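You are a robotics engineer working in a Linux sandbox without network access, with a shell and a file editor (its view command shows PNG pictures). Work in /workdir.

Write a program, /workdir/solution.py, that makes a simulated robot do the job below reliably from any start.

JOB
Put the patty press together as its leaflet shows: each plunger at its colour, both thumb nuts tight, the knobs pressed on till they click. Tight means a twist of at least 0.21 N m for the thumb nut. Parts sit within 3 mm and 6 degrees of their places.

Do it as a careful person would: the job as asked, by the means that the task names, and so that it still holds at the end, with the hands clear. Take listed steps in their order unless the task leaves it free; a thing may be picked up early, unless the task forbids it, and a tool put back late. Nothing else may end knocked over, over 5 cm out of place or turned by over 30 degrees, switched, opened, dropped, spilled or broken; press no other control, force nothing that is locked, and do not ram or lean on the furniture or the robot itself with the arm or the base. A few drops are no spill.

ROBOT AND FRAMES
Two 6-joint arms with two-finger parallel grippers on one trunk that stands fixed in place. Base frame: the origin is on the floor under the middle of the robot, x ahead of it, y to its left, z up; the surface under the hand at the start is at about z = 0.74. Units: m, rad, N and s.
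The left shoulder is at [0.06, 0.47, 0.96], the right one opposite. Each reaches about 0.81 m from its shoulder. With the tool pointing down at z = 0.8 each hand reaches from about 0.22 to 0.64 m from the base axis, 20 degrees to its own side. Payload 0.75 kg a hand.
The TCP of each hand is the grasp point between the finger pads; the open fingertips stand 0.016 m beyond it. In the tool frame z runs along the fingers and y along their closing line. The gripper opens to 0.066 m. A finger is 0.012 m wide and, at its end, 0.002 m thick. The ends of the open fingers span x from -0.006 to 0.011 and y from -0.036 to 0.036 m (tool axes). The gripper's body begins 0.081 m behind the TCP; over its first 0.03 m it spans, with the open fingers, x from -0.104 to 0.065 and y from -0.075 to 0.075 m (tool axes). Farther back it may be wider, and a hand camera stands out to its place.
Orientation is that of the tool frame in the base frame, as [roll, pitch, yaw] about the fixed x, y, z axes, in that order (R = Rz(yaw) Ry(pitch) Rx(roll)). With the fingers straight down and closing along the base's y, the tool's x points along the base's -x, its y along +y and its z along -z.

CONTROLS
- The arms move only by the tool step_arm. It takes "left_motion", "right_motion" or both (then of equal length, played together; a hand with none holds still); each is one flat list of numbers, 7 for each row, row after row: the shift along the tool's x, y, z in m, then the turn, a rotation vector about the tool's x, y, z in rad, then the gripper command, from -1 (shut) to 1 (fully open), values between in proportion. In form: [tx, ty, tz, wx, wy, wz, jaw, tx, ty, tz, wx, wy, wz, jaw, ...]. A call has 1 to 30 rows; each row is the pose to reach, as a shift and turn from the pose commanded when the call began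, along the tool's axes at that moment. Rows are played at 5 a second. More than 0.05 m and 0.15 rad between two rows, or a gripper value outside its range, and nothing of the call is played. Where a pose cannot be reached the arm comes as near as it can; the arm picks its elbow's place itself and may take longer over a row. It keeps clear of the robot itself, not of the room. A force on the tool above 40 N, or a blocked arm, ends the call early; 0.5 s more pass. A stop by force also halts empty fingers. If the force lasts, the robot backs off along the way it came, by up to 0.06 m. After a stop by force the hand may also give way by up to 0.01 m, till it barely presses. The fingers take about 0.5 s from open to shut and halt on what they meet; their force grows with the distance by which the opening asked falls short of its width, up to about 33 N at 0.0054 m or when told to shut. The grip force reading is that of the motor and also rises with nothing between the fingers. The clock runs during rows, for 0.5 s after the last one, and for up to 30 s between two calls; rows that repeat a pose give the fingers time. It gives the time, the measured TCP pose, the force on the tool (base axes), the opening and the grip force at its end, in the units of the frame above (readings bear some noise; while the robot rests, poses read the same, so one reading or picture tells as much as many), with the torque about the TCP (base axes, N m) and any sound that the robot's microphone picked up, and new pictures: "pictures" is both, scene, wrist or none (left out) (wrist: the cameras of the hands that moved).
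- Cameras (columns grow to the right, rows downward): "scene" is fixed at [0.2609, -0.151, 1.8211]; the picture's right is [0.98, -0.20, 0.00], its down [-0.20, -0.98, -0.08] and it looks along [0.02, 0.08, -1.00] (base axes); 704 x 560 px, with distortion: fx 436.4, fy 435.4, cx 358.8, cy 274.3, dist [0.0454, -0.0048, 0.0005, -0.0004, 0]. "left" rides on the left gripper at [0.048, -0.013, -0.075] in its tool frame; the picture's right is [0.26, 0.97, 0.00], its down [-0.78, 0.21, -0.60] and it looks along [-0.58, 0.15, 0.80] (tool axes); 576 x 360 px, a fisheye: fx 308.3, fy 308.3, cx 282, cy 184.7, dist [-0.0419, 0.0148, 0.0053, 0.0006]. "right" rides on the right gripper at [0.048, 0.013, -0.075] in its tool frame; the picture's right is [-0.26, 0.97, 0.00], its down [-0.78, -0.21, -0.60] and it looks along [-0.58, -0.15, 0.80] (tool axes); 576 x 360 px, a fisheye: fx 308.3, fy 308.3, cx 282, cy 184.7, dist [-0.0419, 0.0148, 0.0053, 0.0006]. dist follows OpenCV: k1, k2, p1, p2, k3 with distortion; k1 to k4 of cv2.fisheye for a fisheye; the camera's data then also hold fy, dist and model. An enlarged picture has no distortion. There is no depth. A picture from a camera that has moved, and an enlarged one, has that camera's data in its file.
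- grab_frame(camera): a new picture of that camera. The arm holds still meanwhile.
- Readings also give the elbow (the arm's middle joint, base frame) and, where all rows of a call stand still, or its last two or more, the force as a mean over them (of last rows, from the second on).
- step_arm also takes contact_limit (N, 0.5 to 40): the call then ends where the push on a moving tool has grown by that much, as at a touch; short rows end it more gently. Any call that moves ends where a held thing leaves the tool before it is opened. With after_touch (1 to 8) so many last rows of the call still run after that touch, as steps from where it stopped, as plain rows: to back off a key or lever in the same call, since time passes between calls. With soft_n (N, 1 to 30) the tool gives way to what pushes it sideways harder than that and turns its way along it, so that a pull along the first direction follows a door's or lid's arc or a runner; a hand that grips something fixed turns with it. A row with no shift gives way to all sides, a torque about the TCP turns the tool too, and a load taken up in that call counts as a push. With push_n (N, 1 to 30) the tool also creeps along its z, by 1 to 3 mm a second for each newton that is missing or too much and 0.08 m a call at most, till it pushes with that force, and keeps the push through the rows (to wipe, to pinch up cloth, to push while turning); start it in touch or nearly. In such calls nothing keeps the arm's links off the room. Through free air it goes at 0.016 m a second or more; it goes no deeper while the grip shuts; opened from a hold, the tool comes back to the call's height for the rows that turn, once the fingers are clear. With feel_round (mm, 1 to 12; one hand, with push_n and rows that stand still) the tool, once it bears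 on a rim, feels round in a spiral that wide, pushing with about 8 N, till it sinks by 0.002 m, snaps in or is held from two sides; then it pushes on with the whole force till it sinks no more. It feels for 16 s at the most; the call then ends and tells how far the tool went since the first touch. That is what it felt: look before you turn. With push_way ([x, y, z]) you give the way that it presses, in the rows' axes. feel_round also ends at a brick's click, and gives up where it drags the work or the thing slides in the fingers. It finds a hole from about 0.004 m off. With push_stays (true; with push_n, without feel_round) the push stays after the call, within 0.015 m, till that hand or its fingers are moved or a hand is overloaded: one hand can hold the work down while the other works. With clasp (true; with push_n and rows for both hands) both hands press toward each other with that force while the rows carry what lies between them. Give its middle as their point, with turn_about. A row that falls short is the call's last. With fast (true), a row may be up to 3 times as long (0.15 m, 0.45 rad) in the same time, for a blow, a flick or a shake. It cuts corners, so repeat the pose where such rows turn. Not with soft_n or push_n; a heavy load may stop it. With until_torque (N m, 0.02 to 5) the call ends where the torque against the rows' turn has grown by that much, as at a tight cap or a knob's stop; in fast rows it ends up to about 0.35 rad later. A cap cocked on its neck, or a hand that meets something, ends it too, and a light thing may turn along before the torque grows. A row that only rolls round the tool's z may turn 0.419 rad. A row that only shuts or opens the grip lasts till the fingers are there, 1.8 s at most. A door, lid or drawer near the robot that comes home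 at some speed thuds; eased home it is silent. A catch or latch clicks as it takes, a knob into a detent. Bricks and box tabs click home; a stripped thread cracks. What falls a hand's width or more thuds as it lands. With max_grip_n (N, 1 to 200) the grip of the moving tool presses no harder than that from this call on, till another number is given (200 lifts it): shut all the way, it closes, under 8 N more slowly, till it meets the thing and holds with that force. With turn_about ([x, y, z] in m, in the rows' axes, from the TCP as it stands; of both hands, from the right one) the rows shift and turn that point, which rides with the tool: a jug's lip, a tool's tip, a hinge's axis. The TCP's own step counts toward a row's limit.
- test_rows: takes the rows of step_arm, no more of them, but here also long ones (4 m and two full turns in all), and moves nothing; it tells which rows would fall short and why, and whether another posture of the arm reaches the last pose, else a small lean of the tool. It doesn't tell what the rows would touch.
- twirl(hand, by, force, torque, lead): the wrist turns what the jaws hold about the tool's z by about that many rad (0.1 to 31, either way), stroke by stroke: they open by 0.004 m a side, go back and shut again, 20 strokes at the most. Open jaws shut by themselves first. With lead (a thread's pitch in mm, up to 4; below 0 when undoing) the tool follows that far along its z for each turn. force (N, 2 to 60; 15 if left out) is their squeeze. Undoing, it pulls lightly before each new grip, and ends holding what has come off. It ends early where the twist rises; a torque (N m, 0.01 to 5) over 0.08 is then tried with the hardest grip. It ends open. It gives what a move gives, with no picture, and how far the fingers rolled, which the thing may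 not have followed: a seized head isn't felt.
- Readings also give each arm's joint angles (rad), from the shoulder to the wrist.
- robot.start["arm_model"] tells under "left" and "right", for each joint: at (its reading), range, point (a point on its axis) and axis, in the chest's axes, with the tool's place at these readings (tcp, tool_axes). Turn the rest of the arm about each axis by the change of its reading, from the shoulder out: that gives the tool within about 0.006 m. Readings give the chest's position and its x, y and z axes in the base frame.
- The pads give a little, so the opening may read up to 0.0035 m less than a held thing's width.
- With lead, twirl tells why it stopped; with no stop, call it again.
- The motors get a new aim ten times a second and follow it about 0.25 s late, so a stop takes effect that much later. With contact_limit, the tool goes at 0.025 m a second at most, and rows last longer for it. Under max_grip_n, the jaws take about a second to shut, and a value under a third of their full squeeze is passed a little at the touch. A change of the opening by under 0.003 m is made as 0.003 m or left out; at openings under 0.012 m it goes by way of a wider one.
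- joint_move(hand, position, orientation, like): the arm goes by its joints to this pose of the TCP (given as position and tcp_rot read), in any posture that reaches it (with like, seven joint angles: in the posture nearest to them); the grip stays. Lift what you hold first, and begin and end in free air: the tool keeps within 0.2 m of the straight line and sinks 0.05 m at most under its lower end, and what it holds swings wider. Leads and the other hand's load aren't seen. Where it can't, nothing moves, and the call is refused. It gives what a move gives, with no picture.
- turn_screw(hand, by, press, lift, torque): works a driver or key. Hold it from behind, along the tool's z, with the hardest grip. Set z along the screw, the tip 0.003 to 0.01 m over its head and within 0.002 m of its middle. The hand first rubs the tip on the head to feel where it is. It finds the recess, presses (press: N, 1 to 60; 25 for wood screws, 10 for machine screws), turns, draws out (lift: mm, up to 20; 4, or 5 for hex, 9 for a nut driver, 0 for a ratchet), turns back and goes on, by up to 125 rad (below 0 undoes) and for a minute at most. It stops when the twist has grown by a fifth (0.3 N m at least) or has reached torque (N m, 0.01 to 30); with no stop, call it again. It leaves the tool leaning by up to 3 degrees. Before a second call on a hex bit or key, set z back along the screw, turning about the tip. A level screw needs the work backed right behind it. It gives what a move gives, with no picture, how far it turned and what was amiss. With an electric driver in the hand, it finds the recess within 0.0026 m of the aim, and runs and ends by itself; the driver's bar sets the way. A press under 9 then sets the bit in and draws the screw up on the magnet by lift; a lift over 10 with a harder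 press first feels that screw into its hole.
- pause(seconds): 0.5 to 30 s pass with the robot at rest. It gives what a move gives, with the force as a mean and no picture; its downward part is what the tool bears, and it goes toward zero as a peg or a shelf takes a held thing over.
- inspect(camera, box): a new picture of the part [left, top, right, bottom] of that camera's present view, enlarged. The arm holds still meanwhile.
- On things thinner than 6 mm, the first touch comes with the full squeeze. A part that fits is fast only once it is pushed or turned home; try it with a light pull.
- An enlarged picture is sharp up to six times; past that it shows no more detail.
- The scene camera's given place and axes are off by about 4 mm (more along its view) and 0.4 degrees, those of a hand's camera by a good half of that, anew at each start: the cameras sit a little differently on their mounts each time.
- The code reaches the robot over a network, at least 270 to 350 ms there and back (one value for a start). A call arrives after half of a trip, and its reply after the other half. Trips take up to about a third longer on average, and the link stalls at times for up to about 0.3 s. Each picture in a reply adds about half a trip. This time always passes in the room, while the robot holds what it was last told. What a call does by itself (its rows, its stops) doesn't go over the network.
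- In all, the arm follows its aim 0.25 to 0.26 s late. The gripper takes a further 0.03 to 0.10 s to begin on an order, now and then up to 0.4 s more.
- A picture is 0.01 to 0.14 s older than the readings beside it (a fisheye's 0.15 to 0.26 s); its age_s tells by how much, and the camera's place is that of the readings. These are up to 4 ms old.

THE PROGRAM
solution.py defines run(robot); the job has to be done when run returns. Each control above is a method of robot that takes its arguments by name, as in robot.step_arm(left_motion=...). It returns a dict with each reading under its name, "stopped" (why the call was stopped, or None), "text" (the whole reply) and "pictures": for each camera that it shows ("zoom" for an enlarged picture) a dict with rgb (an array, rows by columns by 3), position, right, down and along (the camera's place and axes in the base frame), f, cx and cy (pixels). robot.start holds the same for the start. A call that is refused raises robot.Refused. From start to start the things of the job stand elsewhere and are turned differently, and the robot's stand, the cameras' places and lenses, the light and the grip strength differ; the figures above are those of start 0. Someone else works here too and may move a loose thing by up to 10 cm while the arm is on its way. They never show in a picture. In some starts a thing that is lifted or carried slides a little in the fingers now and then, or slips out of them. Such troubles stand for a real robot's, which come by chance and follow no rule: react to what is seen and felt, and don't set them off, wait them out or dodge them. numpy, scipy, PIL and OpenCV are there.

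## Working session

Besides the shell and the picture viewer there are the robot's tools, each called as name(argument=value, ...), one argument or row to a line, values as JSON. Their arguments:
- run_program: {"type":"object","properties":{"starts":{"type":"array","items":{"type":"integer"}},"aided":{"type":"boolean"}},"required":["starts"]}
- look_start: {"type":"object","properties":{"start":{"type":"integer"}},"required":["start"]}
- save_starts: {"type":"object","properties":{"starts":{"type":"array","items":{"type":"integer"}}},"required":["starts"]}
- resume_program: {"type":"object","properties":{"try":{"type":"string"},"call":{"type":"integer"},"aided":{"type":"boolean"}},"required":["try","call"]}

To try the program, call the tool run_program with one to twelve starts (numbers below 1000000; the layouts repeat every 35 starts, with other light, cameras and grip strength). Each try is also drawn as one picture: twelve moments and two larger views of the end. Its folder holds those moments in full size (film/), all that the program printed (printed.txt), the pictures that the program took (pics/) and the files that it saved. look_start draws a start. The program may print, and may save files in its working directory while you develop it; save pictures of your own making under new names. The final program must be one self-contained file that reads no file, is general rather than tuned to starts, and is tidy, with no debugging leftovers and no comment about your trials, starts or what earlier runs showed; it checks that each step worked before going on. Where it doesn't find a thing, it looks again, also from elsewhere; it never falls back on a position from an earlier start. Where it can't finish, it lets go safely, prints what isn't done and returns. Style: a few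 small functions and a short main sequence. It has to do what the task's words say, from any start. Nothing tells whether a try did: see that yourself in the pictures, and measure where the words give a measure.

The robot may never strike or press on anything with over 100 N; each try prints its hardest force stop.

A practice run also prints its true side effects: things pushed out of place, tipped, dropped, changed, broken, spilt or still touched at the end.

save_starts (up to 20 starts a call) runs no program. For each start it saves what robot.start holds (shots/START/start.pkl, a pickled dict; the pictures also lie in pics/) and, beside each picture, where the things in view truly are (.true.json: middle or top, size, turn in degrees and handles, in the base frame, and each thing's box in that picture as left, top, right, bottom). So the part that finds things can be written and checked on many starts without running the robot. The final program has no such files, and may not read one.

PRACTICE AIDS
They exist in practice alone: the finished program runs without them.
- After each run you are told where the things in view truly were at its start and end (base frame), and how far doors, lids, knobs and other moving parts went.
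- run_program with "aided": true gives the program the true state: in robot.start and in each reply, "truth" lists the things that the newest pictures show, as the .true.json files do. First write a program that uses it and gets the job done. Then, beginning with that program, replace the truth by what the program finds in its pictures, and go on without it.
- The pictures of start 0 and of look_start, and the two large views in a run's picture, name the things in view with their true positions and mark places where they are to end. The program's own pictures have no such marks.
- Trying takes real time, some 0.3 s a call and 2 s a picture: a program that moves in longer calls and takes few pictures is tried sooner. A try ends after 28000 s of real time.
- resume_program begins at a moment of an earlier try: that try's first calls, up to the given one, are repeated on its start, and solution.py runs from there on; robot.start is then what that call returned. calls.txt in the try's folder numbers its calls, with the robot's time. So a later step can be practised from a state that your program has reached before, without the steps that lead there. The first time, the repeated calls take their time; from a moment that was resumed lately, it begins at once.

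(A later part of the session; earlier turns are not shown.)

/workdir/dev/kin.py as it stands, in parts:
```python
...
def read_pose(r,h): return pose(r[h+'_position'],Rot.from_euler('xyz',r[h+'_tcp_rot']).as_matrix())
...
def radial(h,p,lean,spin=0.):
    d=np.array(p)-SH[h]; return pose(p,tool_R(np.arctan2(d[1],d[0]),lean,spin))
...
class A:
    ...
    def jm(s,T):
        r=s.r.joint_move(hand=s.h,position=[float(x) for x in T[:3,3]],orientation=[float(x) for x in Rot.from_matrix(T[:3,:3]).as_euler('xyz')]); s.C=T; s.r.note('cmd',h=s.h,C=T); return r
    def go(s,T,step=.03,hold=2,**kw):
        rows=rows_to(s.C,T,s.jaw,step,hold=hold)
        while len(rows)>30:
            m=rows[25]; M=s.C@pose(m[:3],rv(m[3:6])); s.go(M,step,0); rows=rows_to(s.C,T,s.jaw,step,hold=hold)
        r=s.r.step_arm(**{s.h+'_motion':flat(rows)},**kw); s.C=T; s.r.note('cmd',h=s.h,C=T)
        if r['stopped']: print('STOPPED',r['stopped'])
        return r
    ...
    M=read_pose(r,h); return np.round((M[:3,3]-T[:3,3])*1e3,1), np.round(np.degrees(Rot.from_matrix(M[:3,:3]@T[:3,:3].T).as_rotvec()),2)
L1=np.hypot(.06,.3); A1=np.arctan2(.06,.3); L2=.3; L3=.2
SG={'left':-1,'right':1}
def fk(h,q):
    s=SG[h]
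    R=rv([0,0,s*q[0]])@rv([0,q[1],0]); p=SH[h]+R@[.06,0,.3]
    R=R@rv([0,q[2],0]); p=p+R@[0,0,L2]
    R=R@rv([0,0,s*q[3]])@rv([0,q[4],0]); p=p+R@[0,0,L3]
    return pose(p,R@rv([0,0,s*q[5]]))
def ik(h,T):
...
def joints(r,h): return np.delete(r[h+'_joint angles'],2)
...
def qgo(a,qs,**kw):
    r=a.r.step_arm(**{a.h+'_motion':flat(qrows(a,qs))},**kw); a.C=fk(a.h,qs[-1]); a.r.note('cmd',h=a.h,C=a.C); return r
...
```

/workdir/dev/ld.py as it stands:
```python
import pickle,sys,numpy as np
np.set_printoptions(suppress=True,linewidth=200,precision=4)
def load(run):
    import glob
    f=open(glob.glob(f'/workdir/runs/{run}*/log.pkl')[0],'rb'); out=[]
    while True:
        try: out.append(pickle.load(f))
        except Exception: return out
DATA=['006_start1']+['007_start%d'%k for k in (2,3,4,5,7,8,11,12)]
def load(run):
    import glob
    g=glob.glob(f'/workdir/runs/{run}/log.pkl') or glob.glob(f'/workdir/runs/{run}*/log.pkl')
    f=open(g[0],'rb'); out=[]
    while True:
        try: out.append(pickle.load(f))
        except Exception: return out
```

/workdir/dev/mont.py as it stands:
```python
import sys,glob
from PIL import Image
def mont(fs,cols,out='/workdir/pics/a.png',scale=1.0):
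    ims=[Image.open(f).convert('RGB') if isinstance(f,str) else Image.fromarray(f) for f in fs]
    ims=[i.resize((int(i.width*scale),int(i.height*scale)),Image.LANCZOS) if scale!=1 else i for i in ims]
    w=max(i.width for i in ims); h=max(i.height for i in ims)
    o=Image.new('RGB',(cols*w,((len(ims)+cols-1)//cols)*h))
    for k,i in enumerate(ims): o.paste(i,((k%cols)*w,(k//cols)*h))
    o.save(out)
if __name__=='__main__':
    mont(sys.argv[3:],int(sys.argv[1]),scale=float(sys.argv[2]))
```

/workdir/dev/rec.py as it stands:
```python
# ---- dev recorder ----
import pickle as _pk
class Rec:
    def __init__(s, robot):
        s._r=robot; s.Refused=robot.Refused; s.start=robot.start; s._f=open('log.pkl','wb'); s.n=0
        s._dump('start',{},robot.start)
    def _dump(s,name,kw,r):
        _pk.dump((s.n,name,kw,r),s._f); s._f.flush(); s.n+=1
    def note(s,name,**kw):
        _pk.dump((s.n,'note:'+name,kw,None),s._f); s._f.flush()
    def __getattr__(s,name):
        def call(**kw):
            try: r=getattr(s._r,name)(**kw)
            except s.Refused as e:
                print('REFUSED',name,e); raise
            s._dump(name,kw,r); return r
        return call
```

View /workdir/pics/leaf.png

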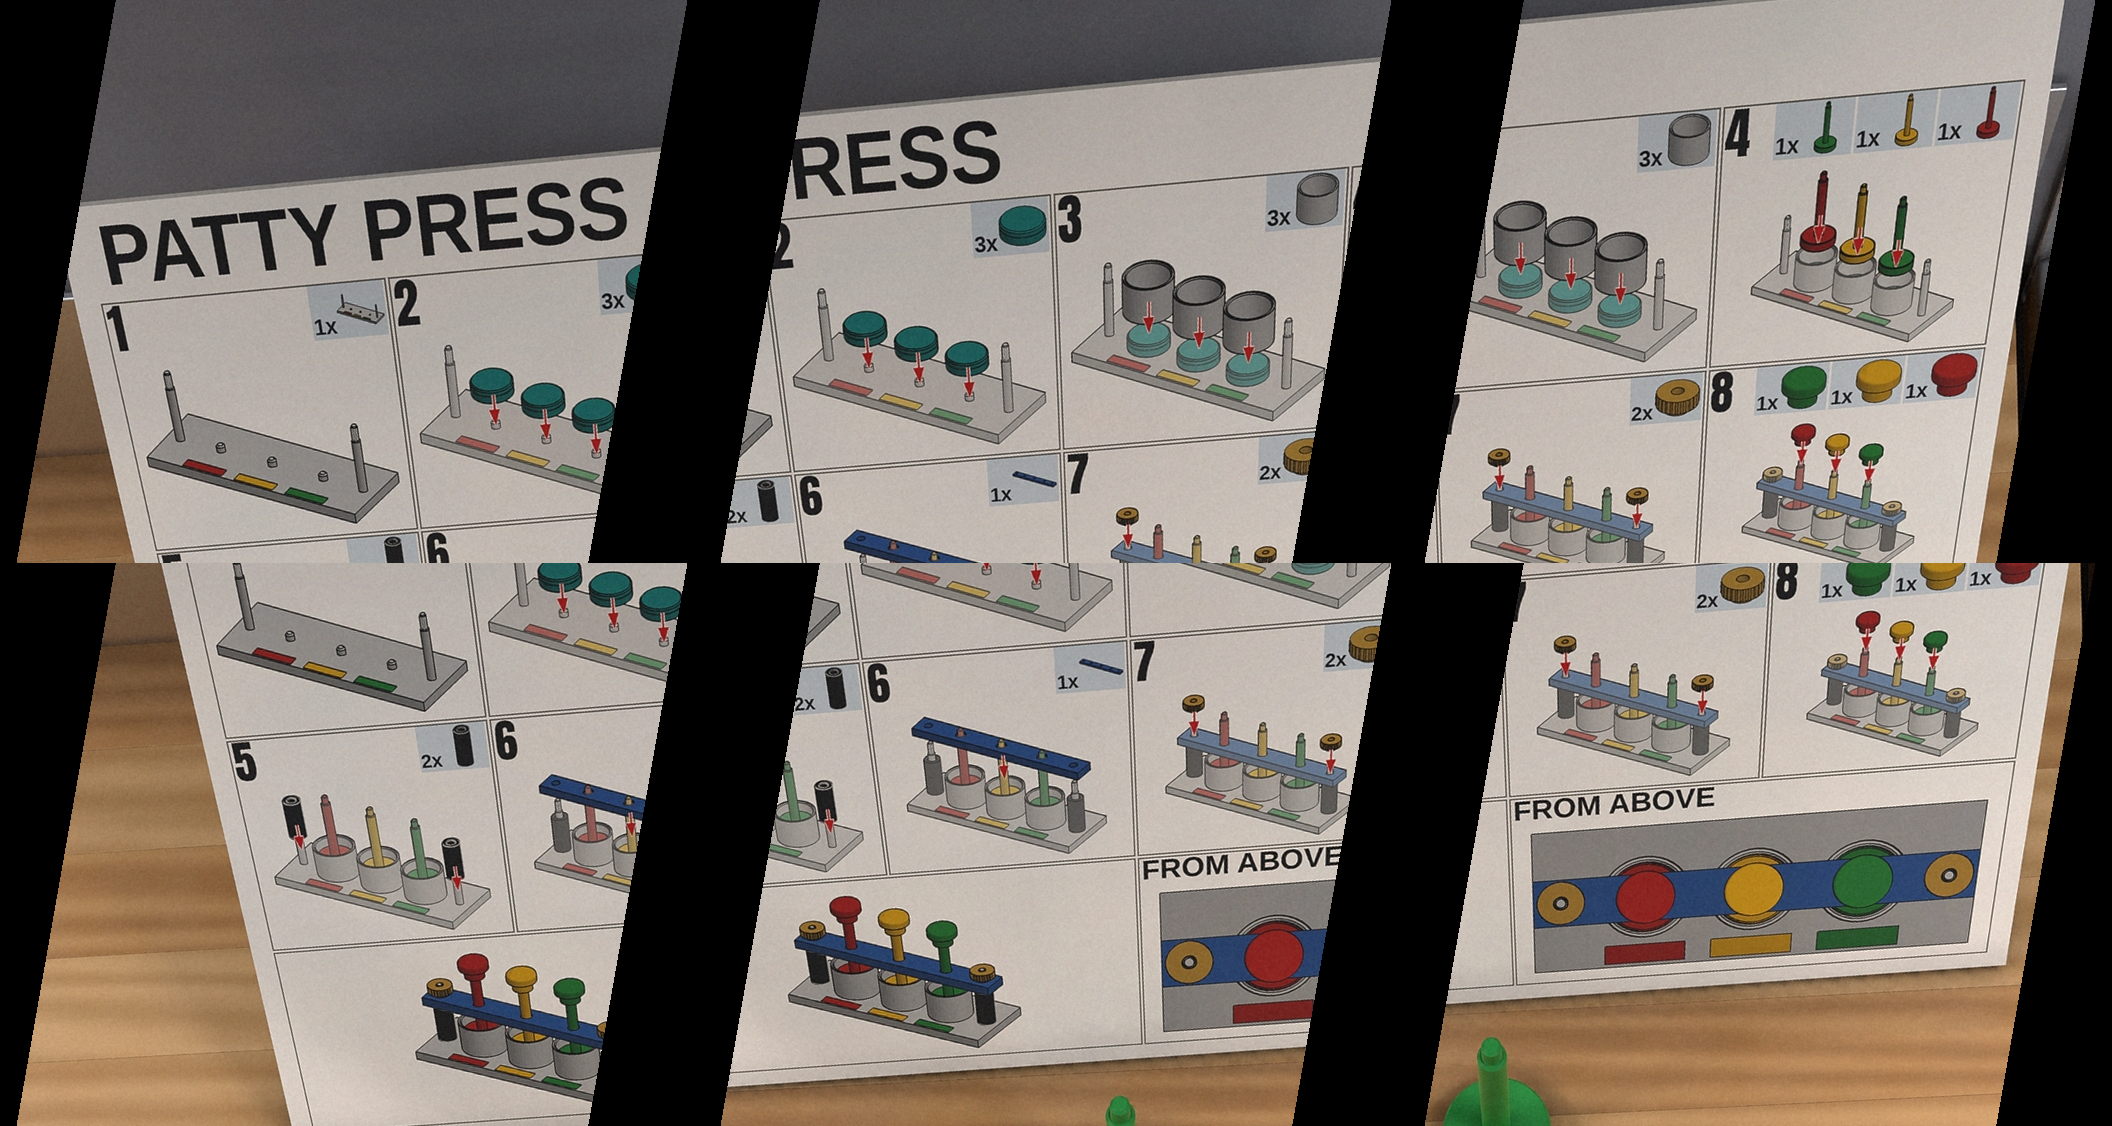

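```bash
cd /workdir && python dev/mont.py 4 0.7 runs/005_start0/pics/{008,009,010,011,020,021,022,030}_zoom.png; grep -v '^[0-5] ' runs/005_start0/printed.txt | tail -20; grep '^[12] ' runs/005_start0/printed.txt | cut -c1-150
```

```text
-1 0.0 25.7
REFUSED step_arm row 1 steps farther than a row can; nothing moved
Traceback (most recent call last):
  File "solution.py", line 122, in run
    r=qgo(R,[q0+amp*(-1)**i*(1.3-1.3*i/n) for i in range(n+1) for _ in range(1+k//4)],pictures='none'); print('dither',n,np.round((ik('right',read_pose(r,'right'))-q0)*1e3,1),*err(r,'right',T))
  File "solution.py", line 71, in qgo
    r=a.r.step_arm(**{a.h+'_motion':flat(qrows(a,qs))},**kw); a.C=fk(a.h,qs[-1]); a.r.note('cmd',h=a.h,C=a.C); return r
  File "solution.py", line 13, in call
    try: r=getattr(s._r,name)(**kw)
           ~~~~~~~~~~~~~~~~~~^^^^^^
Refused: row 1 steps farther than a row can; nothing moved
1 10 [ 2.5 29.2  2.4  2.4  4.4  3.4] [ 1. 31. -1.  3.  6.  2.] [-1.0, -0.3, 0.5] [-0.1, 0.09, 0.02]
1 20 [ 1.9 37.6  3.5  1.1  8.9  1.4] [ 1. 41. -1. -0. 11.  2.] [-8.4, -7.9, -1.3] [0.05, -0.05, 0.0]
1 30 [ 1.9 41.9  1.2  0.8  2.   2.5] [ 1. 45. -3.  2.  4.  2.] [0.9, 0.0, 2.1] [-0.08, 0.07, -0.02]
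1 40 [ 1.5 52.8  1.5  0.2 -1.3  0.5] [ 1. 55. -1. -2. -1.  2.] [-1.1, -2.0, 1.6] [0.07, -0.03, 0.03]
1 50 [ 1.9 61.1  1.8  1.1  1.1  1.5] [ 1. 62.  1.  2.  0.  2.] [0.5, 0.5, 2.4] [-0.07, 0.06, 0.01]
1 60 [ 1.9 72.   2.6  3.3  3.5  0.6] [ 1. 73.  3.  3.  2.  0.] [-2.1, -1.0, 1.7] [-0.1, 0.03, -0.08]
1 50 [ 2.5 71.9  0.8 -1.4 12.3  3. ] [ 1. 73. -1. -0. 11.  0.] [-7.8, -7.9, -1.5] [0.08, -0.02, -0.02]
1 40 [ 1.5 71.5 -2.6 -0.8  7.1  0.9] [ 1. 73. -4. -2.  7.  0.] [3.5, 3.0, 0.4] [-0.08, 0.12, -0.04]
1 30 [ 1.9 70.5  1.6 -0.4  5.9  3. ] [ 1. 73. -1. -0.  6.  0.] [6.9, 7.7, -0.7] [-0.1, 0.03, -0.01]
1 20 [ 1.8 66.3  1.9 -0.4  7.9  2.9] [ 1. 69. -1. -0.  9.  0.] [4.2, 5.1, -2.0] [0.05, -0.07, -0.03]
1 10 [ 1.7 55.1  2.8  0.1  9.1  1.7] [ 1. 57.  1. -0. 11.  0.] [1.9, 2.5, -2.7] [0.11, -0.01, -0.04]
1 0 [ 2.  45.8  2.  -1.6  9.2  3.6] [ 1. 48. -1. -0. 11.  0.] [7.5, 7.6, -1.4] [-0.01, 0.09, -0.02]
1 -10 [ 1.  34.3 -0.7  0.9  7.5 -1.2] [ 1. 36. -3. -2.  7.  0.] [8.6, 8.7, 0.2] [-0.06, 0.09, 0.0]
1 -20 [ 1.8 24.9  0.5 -2.   5.6  1.6] [ 1. 27. -1. -2.  4.  0.] [7.6, 8.1, -0.2] [0.0, -0.06, 0.0]
1 -30 [ 1.1 10.8  2.6  3.5  3.6 -0.2] [ 1. 13. -1.  3.  4.  0.] [9.5, 10.8, 0.1] [-0.11, 0.04, -0.02]
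1 -40 [ 1.8  6.8  1.1 -2.1  9.1  1.7] [ 1.  8. -1. -2.  7.  0.] [5.3, 4.4, -1.6] [-0.06, 0.17, 0.03]
1 -30 [ 1.1  5.7  9.1  0.9 -2.9 -1.2] [ 1.  8.  6. -0. -3.  0.] [2.6, 4.1, -1.1] [0.02, -0.08, -0.07]
1 -20 [ 1.9  4.4 11.2 -1.7 -6.6  3.5] [ 1.  8.  6. -0. -3.  0.] [5.4, 4.7, 0.8] [0.05, 0.07, -0.01]
1 -10 [ 1.9  5.9  8.  -1.3  8.1  2.4] [ 1.  8.  6. -0.  7.  0.] [-6.6, -7.8, -1.6] [-0.01, -0.02, -0.02]
1 0 [ 1.4 12.8  6.7  1.2  2.5  0.9] [ 1. 15.  6. -0.  0.  0.] [-4.6, -4.2, -0.4] [0.03, -0.1, -0.03]
1 10 [ 1.2 20.8  9.7  0.2  1.5  1.1] [ 1. 24.  6. -0.  4.  0.] [-6.0, -6.7, -0.6] [0.12, -0.02, 0.0]
2 10 [ 1.3 21.7  9.   0.2  3.3  1.2] [ 1. 24.  6. -0.  4.  0.] [3.2, 4.9, 2.3] [0.04, 0.08, 0.0]
2 20 [ 1.6 20.7 31.  -0.2 -3.7  2.7] [ 1. 24. 27. -0. -3.  0.] [2.7, 2.4, 0.4] [0.04, -0.1, 0.02]
2 30 [ 1.1 21.8 31.4  0.3  3.9  1. ] [ 1. 24. 31. -0.  4.  0.] [0.7, 0.4, 0.7] [0.02, -0.07, 0.0]
2 40 [ 1.2 21.1 46.6  1.4 -1.7  0.6] [ 1. 24. 43.  2. -1.  0.] [3.7, 4.9, 1.5] [-0.1, 0.04, -0.03]
2 50 [ 1.  20.2 61.7  3.6 -4.9 -0.4] [ 1. 24. 57.  2. -1.  0.] [5.3, 7.0, 0.0] [-0.1, 0.04, -0.11]
2 60 [ 1.2 22.3 70.5 -2.4 -4.8  3.2] [ 1. 24. 69. -2. -5.  0.] [1.5, 0.6, 0.9] [0.0, -0.06, -0.02]
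2 50 [ 0.9 21.4 71.  -1.7 -0.4  0.7] [ 1. 24. 69. -2. -1.  0.] [-2.9, -3.3, -1.6] [-0.02, 0.06, -0.03]
2 40 [ 0.7 20.5 60.4 -1.7 -4.   0.5] [ 1. 24. 57. -2. -1.  0.] [-4.5, -4.8, -1.9] [0.06, -0.08, 0.0]
2 30 [ 0.8 20.9 48.5 -1.4 -2.4 -0.5] [ 1. 24. 45. -2. -1.  0.] [-0.9, -1.1, -1.7] [-0.09, 0.02, -0.02]
2 20 [ 1.  21.1 36.9 -2.6 -1.   0.2] [ 1. 24. 34. -2. -1.  0.] [4.1, 4.9, 0.5] [-0.09, 0.06, -0.02]
2 10 [ 1.  20.6 26.1 -0.8  3.3  1.4] [ 1. 24. 24. -0.  4.  0.] [-4.4, -5.9, -1.6] [0.01, -0.06, -0.02]
2 0 [ 0.8 19.7 23.5 -0.9 -4.2  1.2] [ 1. 24. 18. -0. -1.  0.] [1.5, 1.0, -1.1] [-0.12, 0.05, -0.04]
2 -10 [ 1.5 19.6 12.  -1.2 -0.6  2. ] [ 1. 22.  8. -0.  0.  0.] [-2.5, -1.6, -1.1] [-0.11, 0.08, 0.02]
2 -20 [ 0.7 20.4 -4.6 -0.7  4.1  1. ] [ 1. 22. -8. -0.  6.  0.] [-0.6, 0.6, -2.2] [-0.1, 0.06, 0.01]
2 -30 [ 1.1 21.2 -9.4 -0.9  1.2  1.5] [  1.  22. -10.  -0.   0.   0.] [1.9, 0.2, -1.4] [-0.11, 0.08, 0.02]
2 -40 [  0.8  18.5 -16.8   0.3   0.3   0.7] [  1.  22. -22.  -0.   2.   0.] [-3.1, -3.4, -2.0] [0.04, -0.07, 0.02]
2 -30 [  0.8  17.8 -15.8   0.3   0.1   0.7] [  1.  22. -22.  -0.   4.   0.] [-0.6, -0.9, -0.3] [0.1, -0.01, -0.03]
2 -20 [  1.2  19.  -16.9  -0.    7.8   1.2] [  1.  22. -20.  -0.   7.   0.] [0.9, 1.0, -0.3] [0.04, -0.06, -0.02]
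2 -10 [ 0.7 18.9 -8.2  1.5  2.4  0.1] [  1.  22. -11.   2.   4.   0.] [4.2, 4.0, 1.3] [0.03, -0.07, -0.04]
2 0 [ 0.8 19.6  5.7  1.1  6.7  1.3] [ 1. 22.  3.  2.  7.  0.] [4.2, 4.2, 0.5] [-0.05, 0.1, -0.01]
2 10 [ 0.4 19.9 15.1 -3.8 -1.1  1. ] [ 1. 22. 11. -3.  0.  0.] [2.6, 4.1, 1.3] [0.11, 0.02, 0.0]
```

View /workdir/pics/a.png

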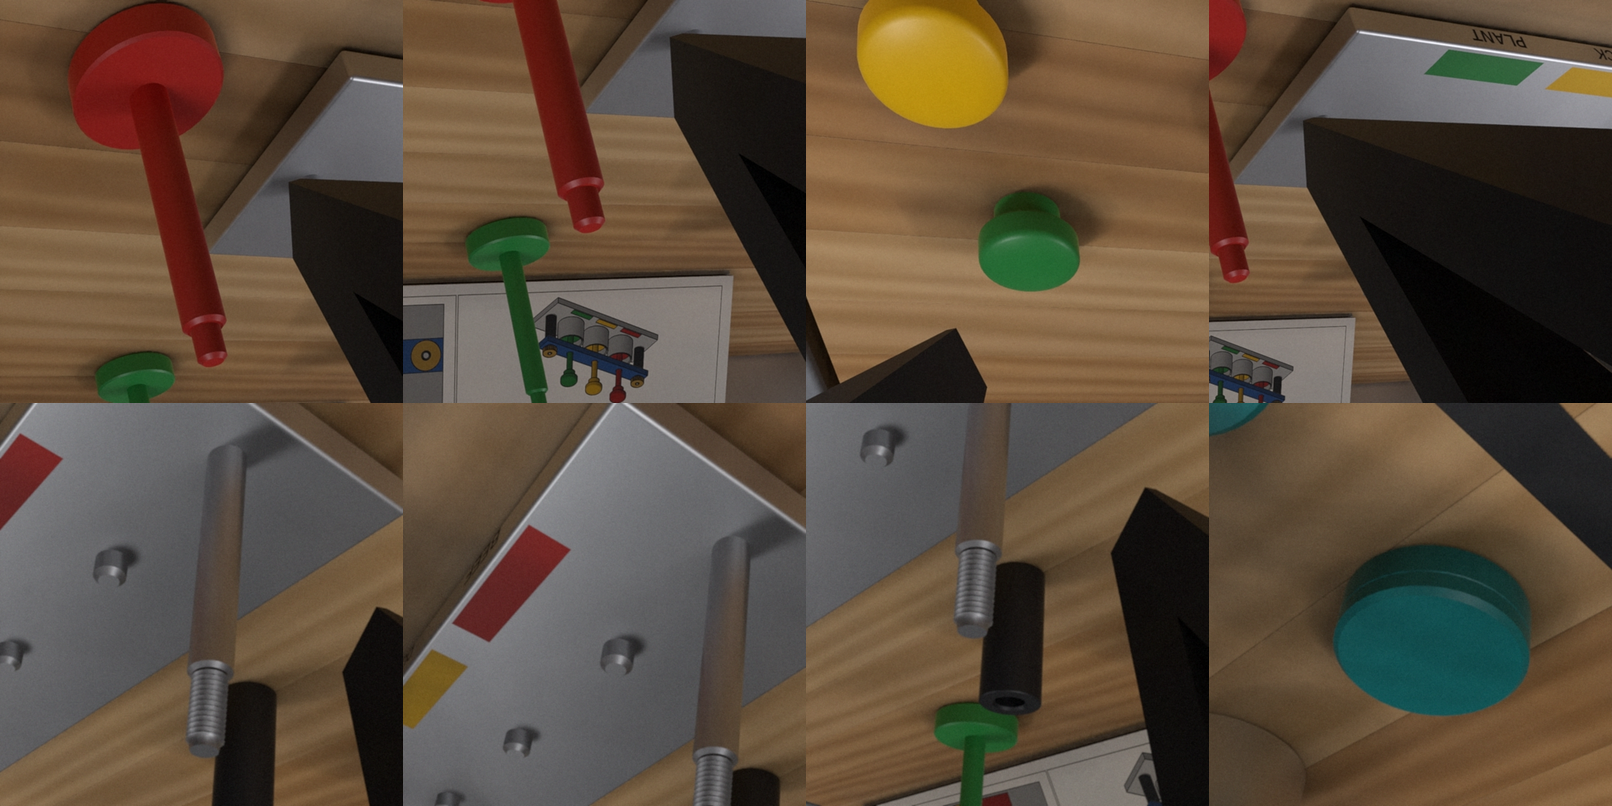

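```bash
cd /workdir/dev && cat > t_kp.py <<'EOF'
from ld import *
from kin import *
from scipy.optimize import least_squares
def jac(h,q):
    T=fk(h,q); J=np.zeros((6,6))
    for i in range(6):
        d=q.copy(); d[i]+=1e-6; U=fk(h,d); J[:3,i]=(U[:3,3]-T[:3,3])/1e-6; J[3:,i]=Rot.from_matrix(U[:3,:3]@T[:3,:3].T).as_rotvec()/1e-6
    return J
def samples(run):
    L=load(run); out=[]; last=None
    for n,name,kw,r in L:
        if name=='note:cmd': out.append((kw['h'],kw['C'],last))
        elif r is not None and 'left_position' in r: last=r
    return out
if __name__=='__main__':
    S=samples('005')[-120:]
    X=[];Y=[]
    for h,C,r in S:
        q=ik(h,read_pose(r,h)); X.append(ik(h,C)-q); Y.append(jac(h,q).T@np.r_[r[h+'_wrist_force'],r[h+'_wrist_torque']])
    X=np.array(X);Y=np.array(Y)
    for i in range(6):
        p=np.polyfit(X[:,i],Y[:,i],1); print(i,p,'zero at',p[1]/p[0]*1e3,'res',np.std(Y[:,i]-np.polyval(p,X[:,i])).round(3),Y[:,i].std().round(3))
    # fk check
    A=[];
    for run in DATA:
        for h,C,r in samples(run):
            T=read_pose(r,h); F=fk(h,joints(r,h)); A.append(np.r_[(T[:3,3]-F[:3,3]),F[:3,:3].T@(T[:3,3]-F[:3,3]),ik(h,T)-joints(r,h)]*1e3)
    A=np.array(A); print(A.mean(0),A.std(0))
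    r=S[-1][2]; print(r['text']); print(load('005')[0][3]['arm_model']['right'])
EOF
python t_kp.py
```

```text
0 [-23.5769  -0.0466] zero at 1.9764499642060573 res 0.304 0.309
1 [-24.2727  -0.3467] zero at 14.28169299127092 res 0.823 0.841
2 [-48.3652  -0.2301] zero at 4.756773777163012 res 1.517 1.544
3 [-5.6753 -0.0066] zero at 1.1612469213417116 res 0.108 0.109
4 [-99.3016  -0.2539] zero at 2.5572406296175143 res 1.008 1.119
5 [-8.8446 -0.006 ] zero at 0.6786847483007024 res 0.037 0.045
[-0.3569  0.0052  0.3926  0.0049 -0.0386 -0.442  -0.0167 -2.1489  1.9551  0.1612  0.0061  0.6242] [0.2666 0.3454 0.4164 0.4069 0.3262 0.42   0.7185 1.6794 2.9604 0.9396 1.9092 1.123 ]
time: 205.1
left_position: [0.2985, 0.4997, 1.0435]
left_tcp_rot: [-3.138, -0.014, -3.016]
left_wrist_force: [-1.7, 0.4, -0.2]
left_wrist_torque: [0.01, 0.01, -0.01]
left_width: 0.066
left_grasp_force: 0.1
left_joint angles: [-0.126, -0.38, 0.0, 2.011, 0.003, 1.527, -0.002]
left_elbow: [0.0039, 0.4629, 1.261]
right_position: [0.4978, -0.0605, 0.9219]
right_tcp_rot: [-3.108, 0.274, -2.402]
right_wrist_force: [-9.1, -8.5, -1.5]
right_wrist_torque: [0.11, -0.03, 0.06]
right_width: 0.066
right_grasp_force: 0.0
right_joint angles: [0.766, 0.742, 0.0, 0.918, -0.044, 1.21, 0.04]
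right_elbow: [0.238, -0.2988, 1.1409]
right joints allow a turn about the tool's z of: [2.967, -2.967]
chest position: [-0.0, -0.0002, 0.96]
chest axes: [[1.0, 0.0, 0.0], [0.0, 1.0, 0.0], [0.0, 0.0, 1.0]]
{'at': [0.91333, 0.3262, 0.0, 1.19468, 0.00122, 1.6427, 0.90914], 'range': [[-3.05433, 3.05433], [-1.81514, 1.22173], [0.0, 0.0], [0.03491, 3.10669], [-3.05433, 3.05433], [-1.8326, 2.19911], [-3.05433, 3.05433]], 'point': [[0.06, -0.47, -0.0481], [0.06, -0.47, 0.0], [0.06, -0.47, 0.0], [0.1532, -0.3493, 0.2651], [0.2753, -0.1911, 0.2751], [0.3363, -0.1121, 0.2801], [0.3348, -0.1138, 0.1754]], 'axis': [[0.0, 0.0, 1.0], [-0.7916, 0.6111, 0.0], [0.0, 0.0, 0.0], [-0.7916, 0.6111, 0.0], [0.6103, 0.7906, 0.0499], [-0.7916, 0.611, 0.0012], [-0.0143, -0.0166, -0.9998]], 'slides': [False, False, False, False, False, False, False], 'tcp': [0.3335, -0.1154, 0.0804], 'tool_axes': [[-0.9999, -0.0034, 0.0136], [-0.0036, 0.9999, -0.0166], [-0.0135, -0.0166, -0.9998]]}
```

```bash
cd /workdir && sed -i 's/L1=np.hypot(.06,.3); A1=np.arctan2(.06,.3); L2=.3; L3=.2$/L1=np.hypot(.05955,.3); A1=np.arctan2(.05955,.3); L2=.3; L3=.1997/; s/p=SH\[h\]+R@\[.06,0,.3\]/p=SH[h]+R@[.05955,0,.3]/' dev/kin.py && grep -n "05955" dev/kin.py && cat > dev/e4.py <<'EOF'
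def run(robot):
    robot=Rec(robot); rng=np.random.default_rng(0)
    L,R=A(robot,'left'),A(robot,'right')
    L.jm(radial('left',[.28,.62,1.03],0)); R.jm(radial('right',[.28,-.62,1.03],0))
    def ramp(a,q1,step,hold=2):
        q0=ik(a.h,a.C); n=int(np.ceil(abs(q1-q0).max()/step))+1
        return qgo(a,[q0+(q1-q0)*min(1,k/n) for k in range(1,n+1+hold)],pictures='none')
    for a,s in ((R,-1),(L,1)):
        h=a.h
        for p,lean,spin in (([.3,.3*s,.95],0,0),([.4,.2*s,.93],0.,2.5*s),([.5,.1*s,.93],.2,0),([.52,.0,.93],.45,2.7*s),([.56,0.,.95],.6,0)):
            T=radial(h,p,lean,spin); a.go(T,pictures='none'); q0=ik(h,T)
            for k in range(6):
                sg=rng.choice([-1,1],6) if k%2==0 else -sg
                ramp(a,q0-sg*np.array([.04,.06,.05,.03,.04,.04]),.02,0)
                r=ramp(a,q0,(.02,.01,.004)[k//2]); e=ik(h,read_pose(r,h))-q0
                r2=robot.pause(seconds=1.); e2=ik(h,read_pose(r2,h))-q0
                robot.note('id',h=h,q0=q0,sg=sg,e=e,e2=e2,k=k)
                print(h,q0.round(2),sg,(e*1e3).round(1),((e2-e)*1e3).round(1),r2[h+'_wrist_force'])
        a.go(radial(h,[.3,.55*s,1.05],0),pictures='none')
EOF
cat dev/rec.py dev/kin.py dev/e4.py > solution.py
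```

```text
30:L1=np.hypot(.05955,.3); A1=np.arctan2(.05955,.3); L2=.3; L3=.1997
34:    R=rv([0,0,s*q[0]])@rv([0,q[1],0]); p=SH[h]+R@[.05955,0,.3]
```

run_program(
  starts=[0,1,2],
  aided=true,
)

```text
start 0: the program ran to its end; ended at 479 s after 194 calls; force stops 0; side effects: none; picture: runs/008_start0/film.png
truly, at the start (base frame, m): ejector disc middle [0.317, 0.313, 0.747], turned 155.0 degrees; mould ring middle [0.311, 0.184, 0.761], turned -77.0 degrees; red plunger middle [0.441, -0.222, 0.792], turned -107.0 degrees; ejector disc middle [0.407, 0.289, 0.747], turned 10.0 degrees; mould ring middle [0.561, 0.201, 0.761], turned 62.0 degrees; yellow plunger middle [0.316, -0.254, 0.792], turned -123.0 degrees; ejector disc middle [0.681, 0.157, 0.747], turned 39.0 degrees; mould ring middle [0.412, 0.183, 0.761], turned 85.0 degrees; green plunger middle [0.655, -0.134, 0.792], turned -105.0 degrees; bridge bar middle [0.358, -0.029, 0.746], turned -94.0 degrees; spacer tube middle [0.625, 0.029, 0.767], turned -174.0 degrees; spacer tube middle [0.566, -0.005, 0.767], turned 176.0 degrees; red plunger knob middle [0.303, -0.328, 0.753], turned -73.0 degrees; yellow plunger knob middle [0.429, -0.333, 0.753], turned -121.0 degrees; green plunger knob middle [0.507, -0.304, 0.753], turned -120.0 degrees; thumb nut middle [0.291, 0.08, 0.747], turned -25.0 degrees
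truly, at the end (base frame, m): ejector disc middle [0.317, 0.313, 0.747], turned 155.0 degrees; mould ring middle [0.311, 0.184, 0.761], turned -77.0 degrees; red plunger middle [0.441, -0.222, 0.792], turned -107.0 degrees; ejector disc middle [0.407, 0.289, 0.747], turned 10.0 degrees; mould ring middle [0.561, 0.201, 0.761], turned 62.0 degrees; yellow plunger middle [0.316, -0.254, 0.792], turned -123.0 degrees; ejector disc middle [0.681, 0.157, 0.747], turned 39.0 degrees; mould ring middle [0.412, 0.183, 0.761], turned 85.0 degrees; green plunger middle [0.655, -0.134, 0.792], turned -105.0 degrees; bridge bar middle [0.358, -0.029, 0.746], turned -94.0 degrees; spacer tube middle [0.625, 0.029, 0.767], turned -174.0 degrees; spacer tube middle [0.566, -0.005, 0.767], turned 176.0 degrees; red plunger knob middle [0.303, -0.328, 0.753], turned -73.0 degrees; yellow plunger knob middle [0.429, -0.333, 0.753], turned -121.0 degrees; green plunger knob middle [0.507, -0.304, 0.753], turned -120.0 degrees; thumb nut middle [0.291, 0.08, 0.747], turned -25.0 degrees
 1.  -0.2  1.9 -2.5 -0.7  1.8] [0.3, 1.0, 2.3]
left [ 0.7   0.69  0.98  0.    1.28 -0.  ] [-1 -1 -1  1 -1 -1] [ 4.  40.7 12.6 -0.2  3.7  5.6] [-0.3 -0.7 -1.8  0.   0.6 -0.3] [-0.7, -1.2, -3.5]
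left [ 0.7   0.69  0.98  0.    1.28 -0.  ] [ 1 -1  1  1 -1 -1] [-4.  39.6  0.2 -4.6  6.2  6.9] [ 0.4 -1.8  2.7  0.1 -1.9 -0.6] [9.7, -9.1, -0.4]
left [ 0.7   0.69  0.98  0.    1.28 -0.  ] [-1  1 -1 -1  1  1] [ 4.7  8.9 19.3  0.9 -1.1 -2.9] [-0.4  1.  -2.1  0.1  1.1 -0.4] [-9.1, 6.9, -1.3]
left [ 0.7   0.69  0.98  0.    1.28 -0.  ] [ 1 -1  1  1  1  1] [-7.9 36.7  8.1  1.2 -3.8 -3.6] [ 0.4 -1.2  1.5 -0.1 -0.3  0.4] [9.7, -6.3, -0.9]
left [ 0.7   0.69  0.98  0.    1.28 -0.  ] [-1  1 -1 -1 -1 -1] [ 5.2 10.5 14.7  3.3  6.8  1.9] [-0.5  1.3 -2.7  0.1  1.4 -0.5] [-8.5, 6.8, -0.1]
left [ 0.8   0.89  0.65 -0.    1.15 -2.7 ] [-1 -1 -1  1 -1 -1] [ 3.5 36.4 25.8 -3.7 -4.4  3. ] [-0.1 -1.1 -1.1 -0.9  0.4 -0.1] [7.7, -7.8, -1.8]
left [ 0.8   0.89  0.65 -0.    1.15 -2.7 ] [ 1  1  1 -1  1  1] [-3.9  5.6 12.8 -1.6  1.9 -0.7] [ 0.1 -0.3  1.9  0.3 -0.3 -1.6] [3.3, -2.2, 2.8]
left [ 0.8   0.89  0.65 -0.    1.15 -2.7 ] [-1 -1  1  1 -1  1] [  2.9  28.7  28.5  -2.  -12.8  -7.9] [-0.1 -0.6  0.1  0.1  0.5 -0.1] [12.5, -13.2, -0.1]
left [ 0.8   0.89  0.65 -0.    1.15 -2.7 ] [ 1  1 -1 -1  1 -1] [-5.8 -0.7 39.5 -1.4 -8.3  4. ] [ 0.5  1.  -2.2 -0.2  1.2  0.5] [-9.8, 11.1, -1.3]
left [ 0.8   0.89  0.65 -0.    1.15 -2.7 ] [ 1  1 -1 -1  1  1] [ -5.2   0.7  36.8  -1.7 -13.2  -3. ] [ 0.4  1.5 -2.8 -0.2  1.3  0.4] [-6.8, 8.4, -0.7]
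left [ 0.8   0.89  0.65 -0.    1.15 -2.7 ] [-1 -1  1  1 -1 -1] [ 6.7 42.6  6.4 -1.4 13.3  3. ] [-0.4 -2.2  1.8  0.4 -2.3  0.9] [2.7, -3.4, -2.1]
left [0.75 0.91 0.59 0.   1.03 0.  ] [-1 -1 -1  1 -1  1] [  5.6  27.1  46.3  -1.5 -16.3  -3. ] [-0.2 -2.6  2.7  0.2 -2.1 -0.3] [6.6, -5.8, -0.5]
left [0.75 0.91 0.59 0.   1.03 0.  ] [ 1  1  1 -1  1 -1] [-4.1  6.  18.7  1.2 -2.7  3.4] [ 0.4 -0.7  2.4 -0.2 -1.7  0.4] [-4.2, 4.6, 1.2]
left [0.75 0.91 0.59 0.   1.03 0.  ] [-1 -1 -1  1  1  1] [ 7.3 50.9 -7.8 -5.3 17.9 -2.3] [ 0.   2.6 -7.7  0.   5.1 -0. ] [8.7, -8.3, -1.6]
left [0.75 0.91 0.59 0.   1.03 0.  ] [ 1  1  1 -1 -1 -1] [-5.8 11.1 19.7  2.6  2.2  5.5] [ 0.1 -1.6  3.5  0.6 -3.9 -1.1] [-10.6, 10.3, -1.5]
left [0.75 0.91 0.59 0.   1.03 0.  ] [ 1  1 -1 -1 -1  1] [-5.7 10.2 18.8 -1.8 -2.1 -2.3] [ 0.4  1.4 -0.1 -0.2 -1.3  0.4] [-10.4, 9.6, -1.1]
left [0.75 0.91 0.59 0.   1.03 0.  ] [-1 -1  1  1  1 -1] [ 5.7 31.9 24.  -0.9 -8.9  4.4] [-0.4 -0.5 -0.   0.2  0.5 -0.4] [13.1, -12.7, 0.5]

start 1: the program ran to its end; ended at 483 s after 194 calls; force stops 0; side effects: none; picture: runs/008_start1/film.png
truly, at the start (base frame, m): ejector disc middle [0.51, 0.19, 0.747], turned 45.0 degrees; mould ring middle [0.293, -0.1, 0.761], turned -3.0 degrees; red plunger middle [0.471, -0.226, 0.792], turned 58.0 degrees; ejector disc middle [0.698, 0.318, 0.747], turned -28.0 degrees; mould ring middle [0.406, 0.196, 0.761], turned -97.0 degrees; yellow plunger middle [0.38, -0.197, 0.792], turned -93.0 degrees; ejector disc middle [0.51, 0.311, 0.747], turned 173.0 degrees; mould ring middle [0.605, 0.171, 0.761], turned 163.0 degrees; green plunger middle [0.609, -0.202, 0.792], turned 98.0 degrees; bridge bar middle [0.378, 0.006, 0.746], turned -92.0 degrees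; spacer tube middle [0.574, -0.086, 0.767], turned 65.0 degrees; spacer tube middle [0.623, 0.036, 0.767], turned -101.0 degrees; red plunger knob middle [0.375, -0.301, 0.753], turned 5.0 degrees; yellow plunger knob middle [0.486, -0.32, 0.753], turned -101.0 degrees; green plunger knob middle [0.663, -0.338, 0.753], turned 175.0 degrees; thumb nut middle [0.308, 0.122, 0.747], turned -72.0 degrees
truly, at the end (base frame, m): ejector disc middle [0.51, 0.19, 0.747], turned 45.0 degrees; mould ring middle [0.293, -0.1, 0.761], turned -3.0 degrees; red plunger middle [0.471, -0.226, 0.792], turned 58.0 degrees; ejector disc middle [0.698, 0.318, 0.747], turned -28.0 degrees; mould ring middle [0.406, 0.196, 0.761], turned -97.0 degrees; yellow plunger middle [0.38, -0.197, 0.792], turned -93.0 degrees; ejector disc middle [0.51, 0.311, 0.747], turned 173.0 degrees; mould ring middle [0.605, 0.171, 0.761], turned 163.0 degrees; green plunger middle [0.609, -0.202, 0.792], turned 98.0 degrees; bridge bar middle [0.378, 0.006, 0.746], turned -92.0 degrees; spacer tube middle [0.574, -0.086, 0.767], turned 65.0 degrees; spacer tube middle [0.623, 0.036, 0.767], turned -101.0 degrees; red plunger knob middle [0.375, -0.301, 0.753], turned 5.0 degrees; yellow plunger knob middle [0.486, -0.32, 0.753], turned -101.0 degrees; green plunger knob middle [0.663, -0.338, 0.753], turned 175.0 degrees; thumb nut middle [0.308, 0.122, 0.747], turned -72.0 degrees
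7  8.3 -5. ] [ 0.1  0.3 -0.3 -0.  -0.1  0.1] [-6.4, 5.0, -0.8]
left [ 0.7   0.69  0.98  0.    1.28 -0.  ] [-1 -1 -1  1 -1 -1] [ 4.8 36.7 20.9 -2.  -0.6  3. ] [ 0.3 -1.  -3.4 -0.1  2.4  0.3] [-1.4, -0.4, -2.9]
left [ 0.7   0.69  0.98  0.    1.28 -0.  ] [ 1 -1  1  1 -1 -1] [-3.5 35.4  7.6 -4.8 -4.   7.4] [ 0.2 -0.8  1.1 -0.  -0.3  0.2] [10.5, -8.2, -0.2]
left [ 0.7   0.69  0.98  0.    1.28 -0.  ] [-1  1 -1 -1  1  1] [ 2.7  6.6 20.7  1.1 -0.3 -9.8] [-0.4  1.  -1.9  0.1  0.8 -0.4] [-6.8, 5.6, -1.0]
left [ 0.7   0.69  0.98  0.    1.28 -0.  ] [ 1 -1  1  1  1  1] [-3.5 33.4 11.5 -4.2 -6.  -8.5] [ 0.2 -0.8  0.8 -0.  -0.   0.2] [10.9, -8.2, -0.8]
left [ 0.7   0.69  0.98  0.    1.28 -0.  ] [-1  1 -1 -1 -1 -1] [ 4.8 11.9 13.5  2.1 10.6  8.7] [-0.4 -0.8  1.3  0.  -2.5 -0.4] [-9.8, 6.4, -1.1]
left [ 0.8   0.89  0.65 -0.    1.15 -2.7 ] [-1 -1 -1  1 -1 -1] [ 3.  44.9  5.1  0.6  7.9  3. ] [ 0.4 -0.9  0.2 -1.1 -1.1  0.5] [3.2, -5.0, -1.8]
left [ 0.8   0.89  0.65 -0.    1.15 -2.7 ] [ 1  1  1 -1  1  1] [-5.2 10.4  6.8  4.3  0.6 -8.1] [ 1.   1.9 -2.4 -1.5  3.1  1.9] [-0.9, 1.7, 1.7]
left [ 0.8   0.89  0.65 -0.    1.15 -2.7 ] [-1 -1  1  1 -1  1] [ 3.7 36.7 14.9 -1.7 -5.7 -4.3] [ 0.2 -0.6  0.1 -0.9  0.5  2.4] [11.3, -11.9, 0.4]
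left [ 0.8   0.89  0.65 -0.    1.15 -2.7 ] [ 1  1 -1 -1  1 -1] [-4.5  2.7 32.6 -1.3 -8.3  4.6] [ 0.2  1.  -1.9 -0.1  0.9  0.3] [-8.5, 9.9, -0.3]
left [ 0.8   0.89  0.65 -0.    1.15 -2.7 ] [ 1  1 -1 -1  1  1] [-4.9 22.  -0.8  0.1 12.8 -5.5] [ 0.6  0.5 -1.  -0.3  0.5  0.7] [-4.2, 3.7, 0.8]
left [ 0.8   0.89  0.65 -0.    1.15 -2.7 ] [-1 -1  1  1 -1 -1] [ 2.1 42.5 -2.7  2.3 10.6  2.2] [-0.2 -1.1  1.1  0.1 -0.  -0.3] [10.9, -12.2, 1.0]
left [0.75 0.91 0.59 0.   1.03 0.  ] [-1 -1 -1  1 -1  1] [ 3.1 45.9 11.6 -1.2  6.5 -7.2] [-0.1  1.  -4.7 -1.1  2.6  2.2] [4.0, -3.8, -2.2]
left [0.75 0.91 0.59 0.   1.03 0.  ] [ 1  1  1 -1  1 -1] [-2.  15.8  9.6  1.5  5.5  5.9] [ 0.1  0.5 -0.7 -0.1  0.2  0.1] [-4.9, 4.9, 0.0]
left [0.75 0.91 0.59 0.   1.03 0.  ] [-1 -1 -1  1  1  1] [ 4.5 45.7  2.2  0.4 13.1 -6.7] [-0.1 -3.2  3.6 -1.1 -4.4  2.2] [8.5, -8.8, -1.5]
left [0.75 0.91 0.59 0.   1.03 0.  ] [ 1  1  1 -1 -1 -1] [ -3.6  -6.3  38.5   3.  -16.2   4.5] [-0.6 -1.   3.9  1.6 -1.9 -1.3] [0.3, 0.3, 2.1]
left [0.75 0.91 0.59 0.   1.03 0.  ] [ 1  1 -1 -1 -1  1] [-3.9 11.8 14.4  0.5  6.9 -0.3] [ 0.3  1.2 -2.9 -0.2  1.8  0.3] [-10.5, 11.3, -0.6]
left [0.75 0.91 0.59 0.   1.03 0.  ] [-1 -1  1  1  1 -1] [ 2.7 32.4 26.1  2.  -3.4  2.1] [-0.2 -0.2 -1.3  0.1  0.5 -0.3] [1.6, -2.3, -3.2]

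start 2: the program ran to its end; ended at 478 s after 194 calls; force stops 0; side effects: none; picture: runs/008_start2/film.png
truly, at the start (base frame, m): ejector disc middle [0.358, 0.265, 0.747], turned 160.0 degrees; mould ring middle [0.516, 0.114, 0.761], turned 179.0 degrees; red plunger middle [0.506, -0.273, 0.792], turned 80.0 degrees; ejector disc middle [0.5, 0.246, 0.747], turned -122.0 degrees; mould ring middle [0.373, 0.152, 0.761], turned 83.0 degrees; yellow plunger middle [0.417, -0.278, 0.792], turned -86.0 degrees; ejector disc middle [0.616, 0.15, 0.747], turned 164.0 degrees; mould ring middle [0.632, 0.02, 0.761], turned -157.0 degrees; green plunger middle [0.632, -0.233, 0.792], turned 4.0 degrees; bridge bar middle [0.431, -0.053, 0.746], turned -90.0 degrees; spacer tube middle [0.376, 0.027, 0.767], turned 85.0 degrees; spacer tube middle [0.627, -0.132, 0.767], turned -159.0 degrees; red plunger knob middle [0.348, -0.379, 0.753], turned 32.0 degrees; yellow plunger knob middle [0.431, -0.364, 0.753], turned 18.0 degrees; green plunger knob middle [0.571, -0.37, 0.753], turned 167.0 degrees; thumb nut middle [0.364, -0.053, 0.747], turned 51.0 degrees
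truly, at the end (base frame, m): ejector disc middle [0.358, 0.265, 0.747], turned 160.0 degrees; mould ring middle [0.516, 0.114, 0.761], turned 179.0 degrees; red plunger middle [0.506, -0.273, 0.792], turned 80.0 degrees; ejector disc middle [0.5, 0.246, 0.747], turned -122.0 degrees; mould ring middle [0.373, 0.152, 0.761], turned 83.0 degrees; yellow plunger middle [0.417, -0.278, 0.792], turned -86.0 degrees; ejector disc middle [0.616, 0.15, 0.747], turned 164.0 degrees; mould ring middle [0.632, 0.02, 0.761], turned -157.0 degrees; green plunger middle [0.632, -0.233, 0.792], turned 4.0 degrees; bridge bar middle [0.431, -0.053, 0.746], turned -90.0 degrees; spacer tube middle [0.376, 0.027, 0.767], turned 85.0 degrees; spacer tube middle [0.627, -0.132, 0.767], turned -159.0 degrees; red plunger knob middle [0.348, -0.379, 0.753], turned 32.0 degrees; yellow plunger knob middle [0.431, -0.364, 0.753], turned 18.0 degrees; green plunger knob middle [0.571, -0.37, 0.753], turned 167.0 degrees; thumb nut middle [0.364, -0.053, 0.747], turned 51.0 degrees
 9.9 -3.9] [ 0.2  1.3 -1.2 -0.1  1.9  0.3] [-0.4, 1.4, 1.4]
left [ 0.7   0.69  0.98  0.    1.28 -0.  ] [-1 -1 -1  1 -1 -1] [ 1.7 37.2 18.  -4.4  1.8  5.5] [-0.1 -2.7  1.2 -0.  -2.5 -0.1] [0.9, -1.5, -2.8]
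left [ 0.7   0.69  0.98  0.    1.28 -0.  ] [ 1 -1  1  1 -1 -1] [-4.2 41.2 -2.2 -1.5  6.1  5.8] [-0.3 -0.9  0.6  1.6  0.3 -2.7] [9.6, -7.0, -1.3]
left [ 0.7   0.69  0.98  0.    1.28 -0.  ] [-1  1 -1 -1  1  1] [ 2.7  5.5 21.6  3.3 -2.  -9.5] [-0.2  1.3 -2.6  0.   1.4 -0.2] [-8.2, 6.7, -0.9]
left [ 0.7   0.69  0.98  0.    1.28 -0.  ] [ 1 -1  1  1  1  1] [-3.5 34.7 12.5 -5.8 -6.1 -5.1] [ 0.2 -0.8  0.8 -0.  -0.   0.2] [10.3, -7.5, -0.2]
left [ 0.7   0.69  0.98  0.    1.28 -0.  ] [-1  1 -1 -1 -1 -1] [ 2.7  8.7 17.4  2.5  2.9  6.5] [-0.4  1.  -1.9  0.1  0.8 -0.4] [-7.5, 5.1, -0.3]
left [ 0.8   0.89  0.65 -0.    1.15 -2.7 ] [-1 -1 -1  1 -1 -1] [ 4.  40.7 18.6 -2.   2.1  3.4] [-0.7 -0.5 -1.9  1.   0.7  0.6] [0.0, -1.5, -3.3]
left [ 0.8   0.89  0.65 -0.    1.15 -2.7 ] [ 1  1  1 -1  1  1] [ -3.7   2.3  22.    0.5 -12.8  -6.5] [-0.  -0.7  3.9  0.9 -1.4 -0. ] [1.1, -0.7, 2.4]
left [ 0.8   0.89  0.65 -0.    1.15 -2.7 ] [-1 -1  1  1 -1  1] [ 3.3 39.7  8.4 -3.4  1.6 -8.1] [-0.9 -1.2  0.9  2.4 -0.5 -1.8] [8.9, -9.6, -1.0]
left [ 0.8   0.89  0.65 -0.    1.15 -2.7 ] [ 1  1 -1 -1  1 -1] [-4.7  9.  22.2 -5.1 -5.1  7.4] [ 0.1  0.5 -1.   0.9  0.4 -2.1] [-6.1, 6.7, 0.1]
left [ 0.8   0.89  0.65 -0.    1.15 -2.7 ] [ 1  1 -1 -1  1  1] [-5.7 10.8 15.3  0.2  5.2 -3.9] [ 0.2  1.  -2.3 -0.1  1.3  0.3] [-10.1, 10.3, -1.4]
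left [ 0.8   0.89  0.65 -0.    1.15 -2.7 ] [-1 -1  1  1 -1 -1] [ 3.8 42.4  4.5 -2.4  7.5  6. ] [-0.1 -2.6  2.8  0.1 -2.5 -0.5] [3.9, -5.5, -2.4]
left [0.75 0.91 0.59 0.   1.03 0.  ] [-1 -1 -1  1 -1  1] [ 4.3 36.7 15.6 -0.7  4.6 -4.6] [ 0.3  3.  -7.8 -1.3  4.8  2.6] [4.8, -3.9, -0.8]
left [0.75 0.91 0.59 0.   1.03 0.  ] [ 1  1  1 -1  1 -1] [-4.9 13.8  7.8  2.8  0.4  1.9] [ 0.2 -0.1  1.3 -0.2 -1.1  0.3] [-3.8, 3.9, 0.9]
left [0.75 0.91 0.59 0.   1.03 0.  ] [-1 -1 -1  1  1  1] [ 4.4 36.1 26.8 -4.8 -6.  -3.2] [-0.8  0.9 -4.1  3.4  2.2 -1.6] [3.7, -2.8, -2.0]
left [0.75 0.91 0.59 0.   1.03 0.  ] [ 1  1  1 -1 -1 -1] [-3.7  5.  23.6 -0.5 -4.6  7.9] [ 0.   2.  -3.6  1.2  3.6 -0.6] [-3.9, 4.0, 0.5]
left [0.75 0.91 0.59 0.   1.03 0.  ] [ 1  1 -1 -1 -1  1] [-4.6 12.5 13.7 -0.6  6.8 -4.5] [ 0.4  0.5 -0.2 -0.2 -0.2  0.4] [-1.8, 1.9, 0.6]
left [0.75 0.91 0.59 0.   1.03 0.  ] [-1 -1  1  1  1 -1] [  4.6  28.4  32.8  -2.6 -18.2   4.3] [-0.3 -1.1  1.1  0.2  0.  -0.3] [11.6, -12.0, 0.3]
```

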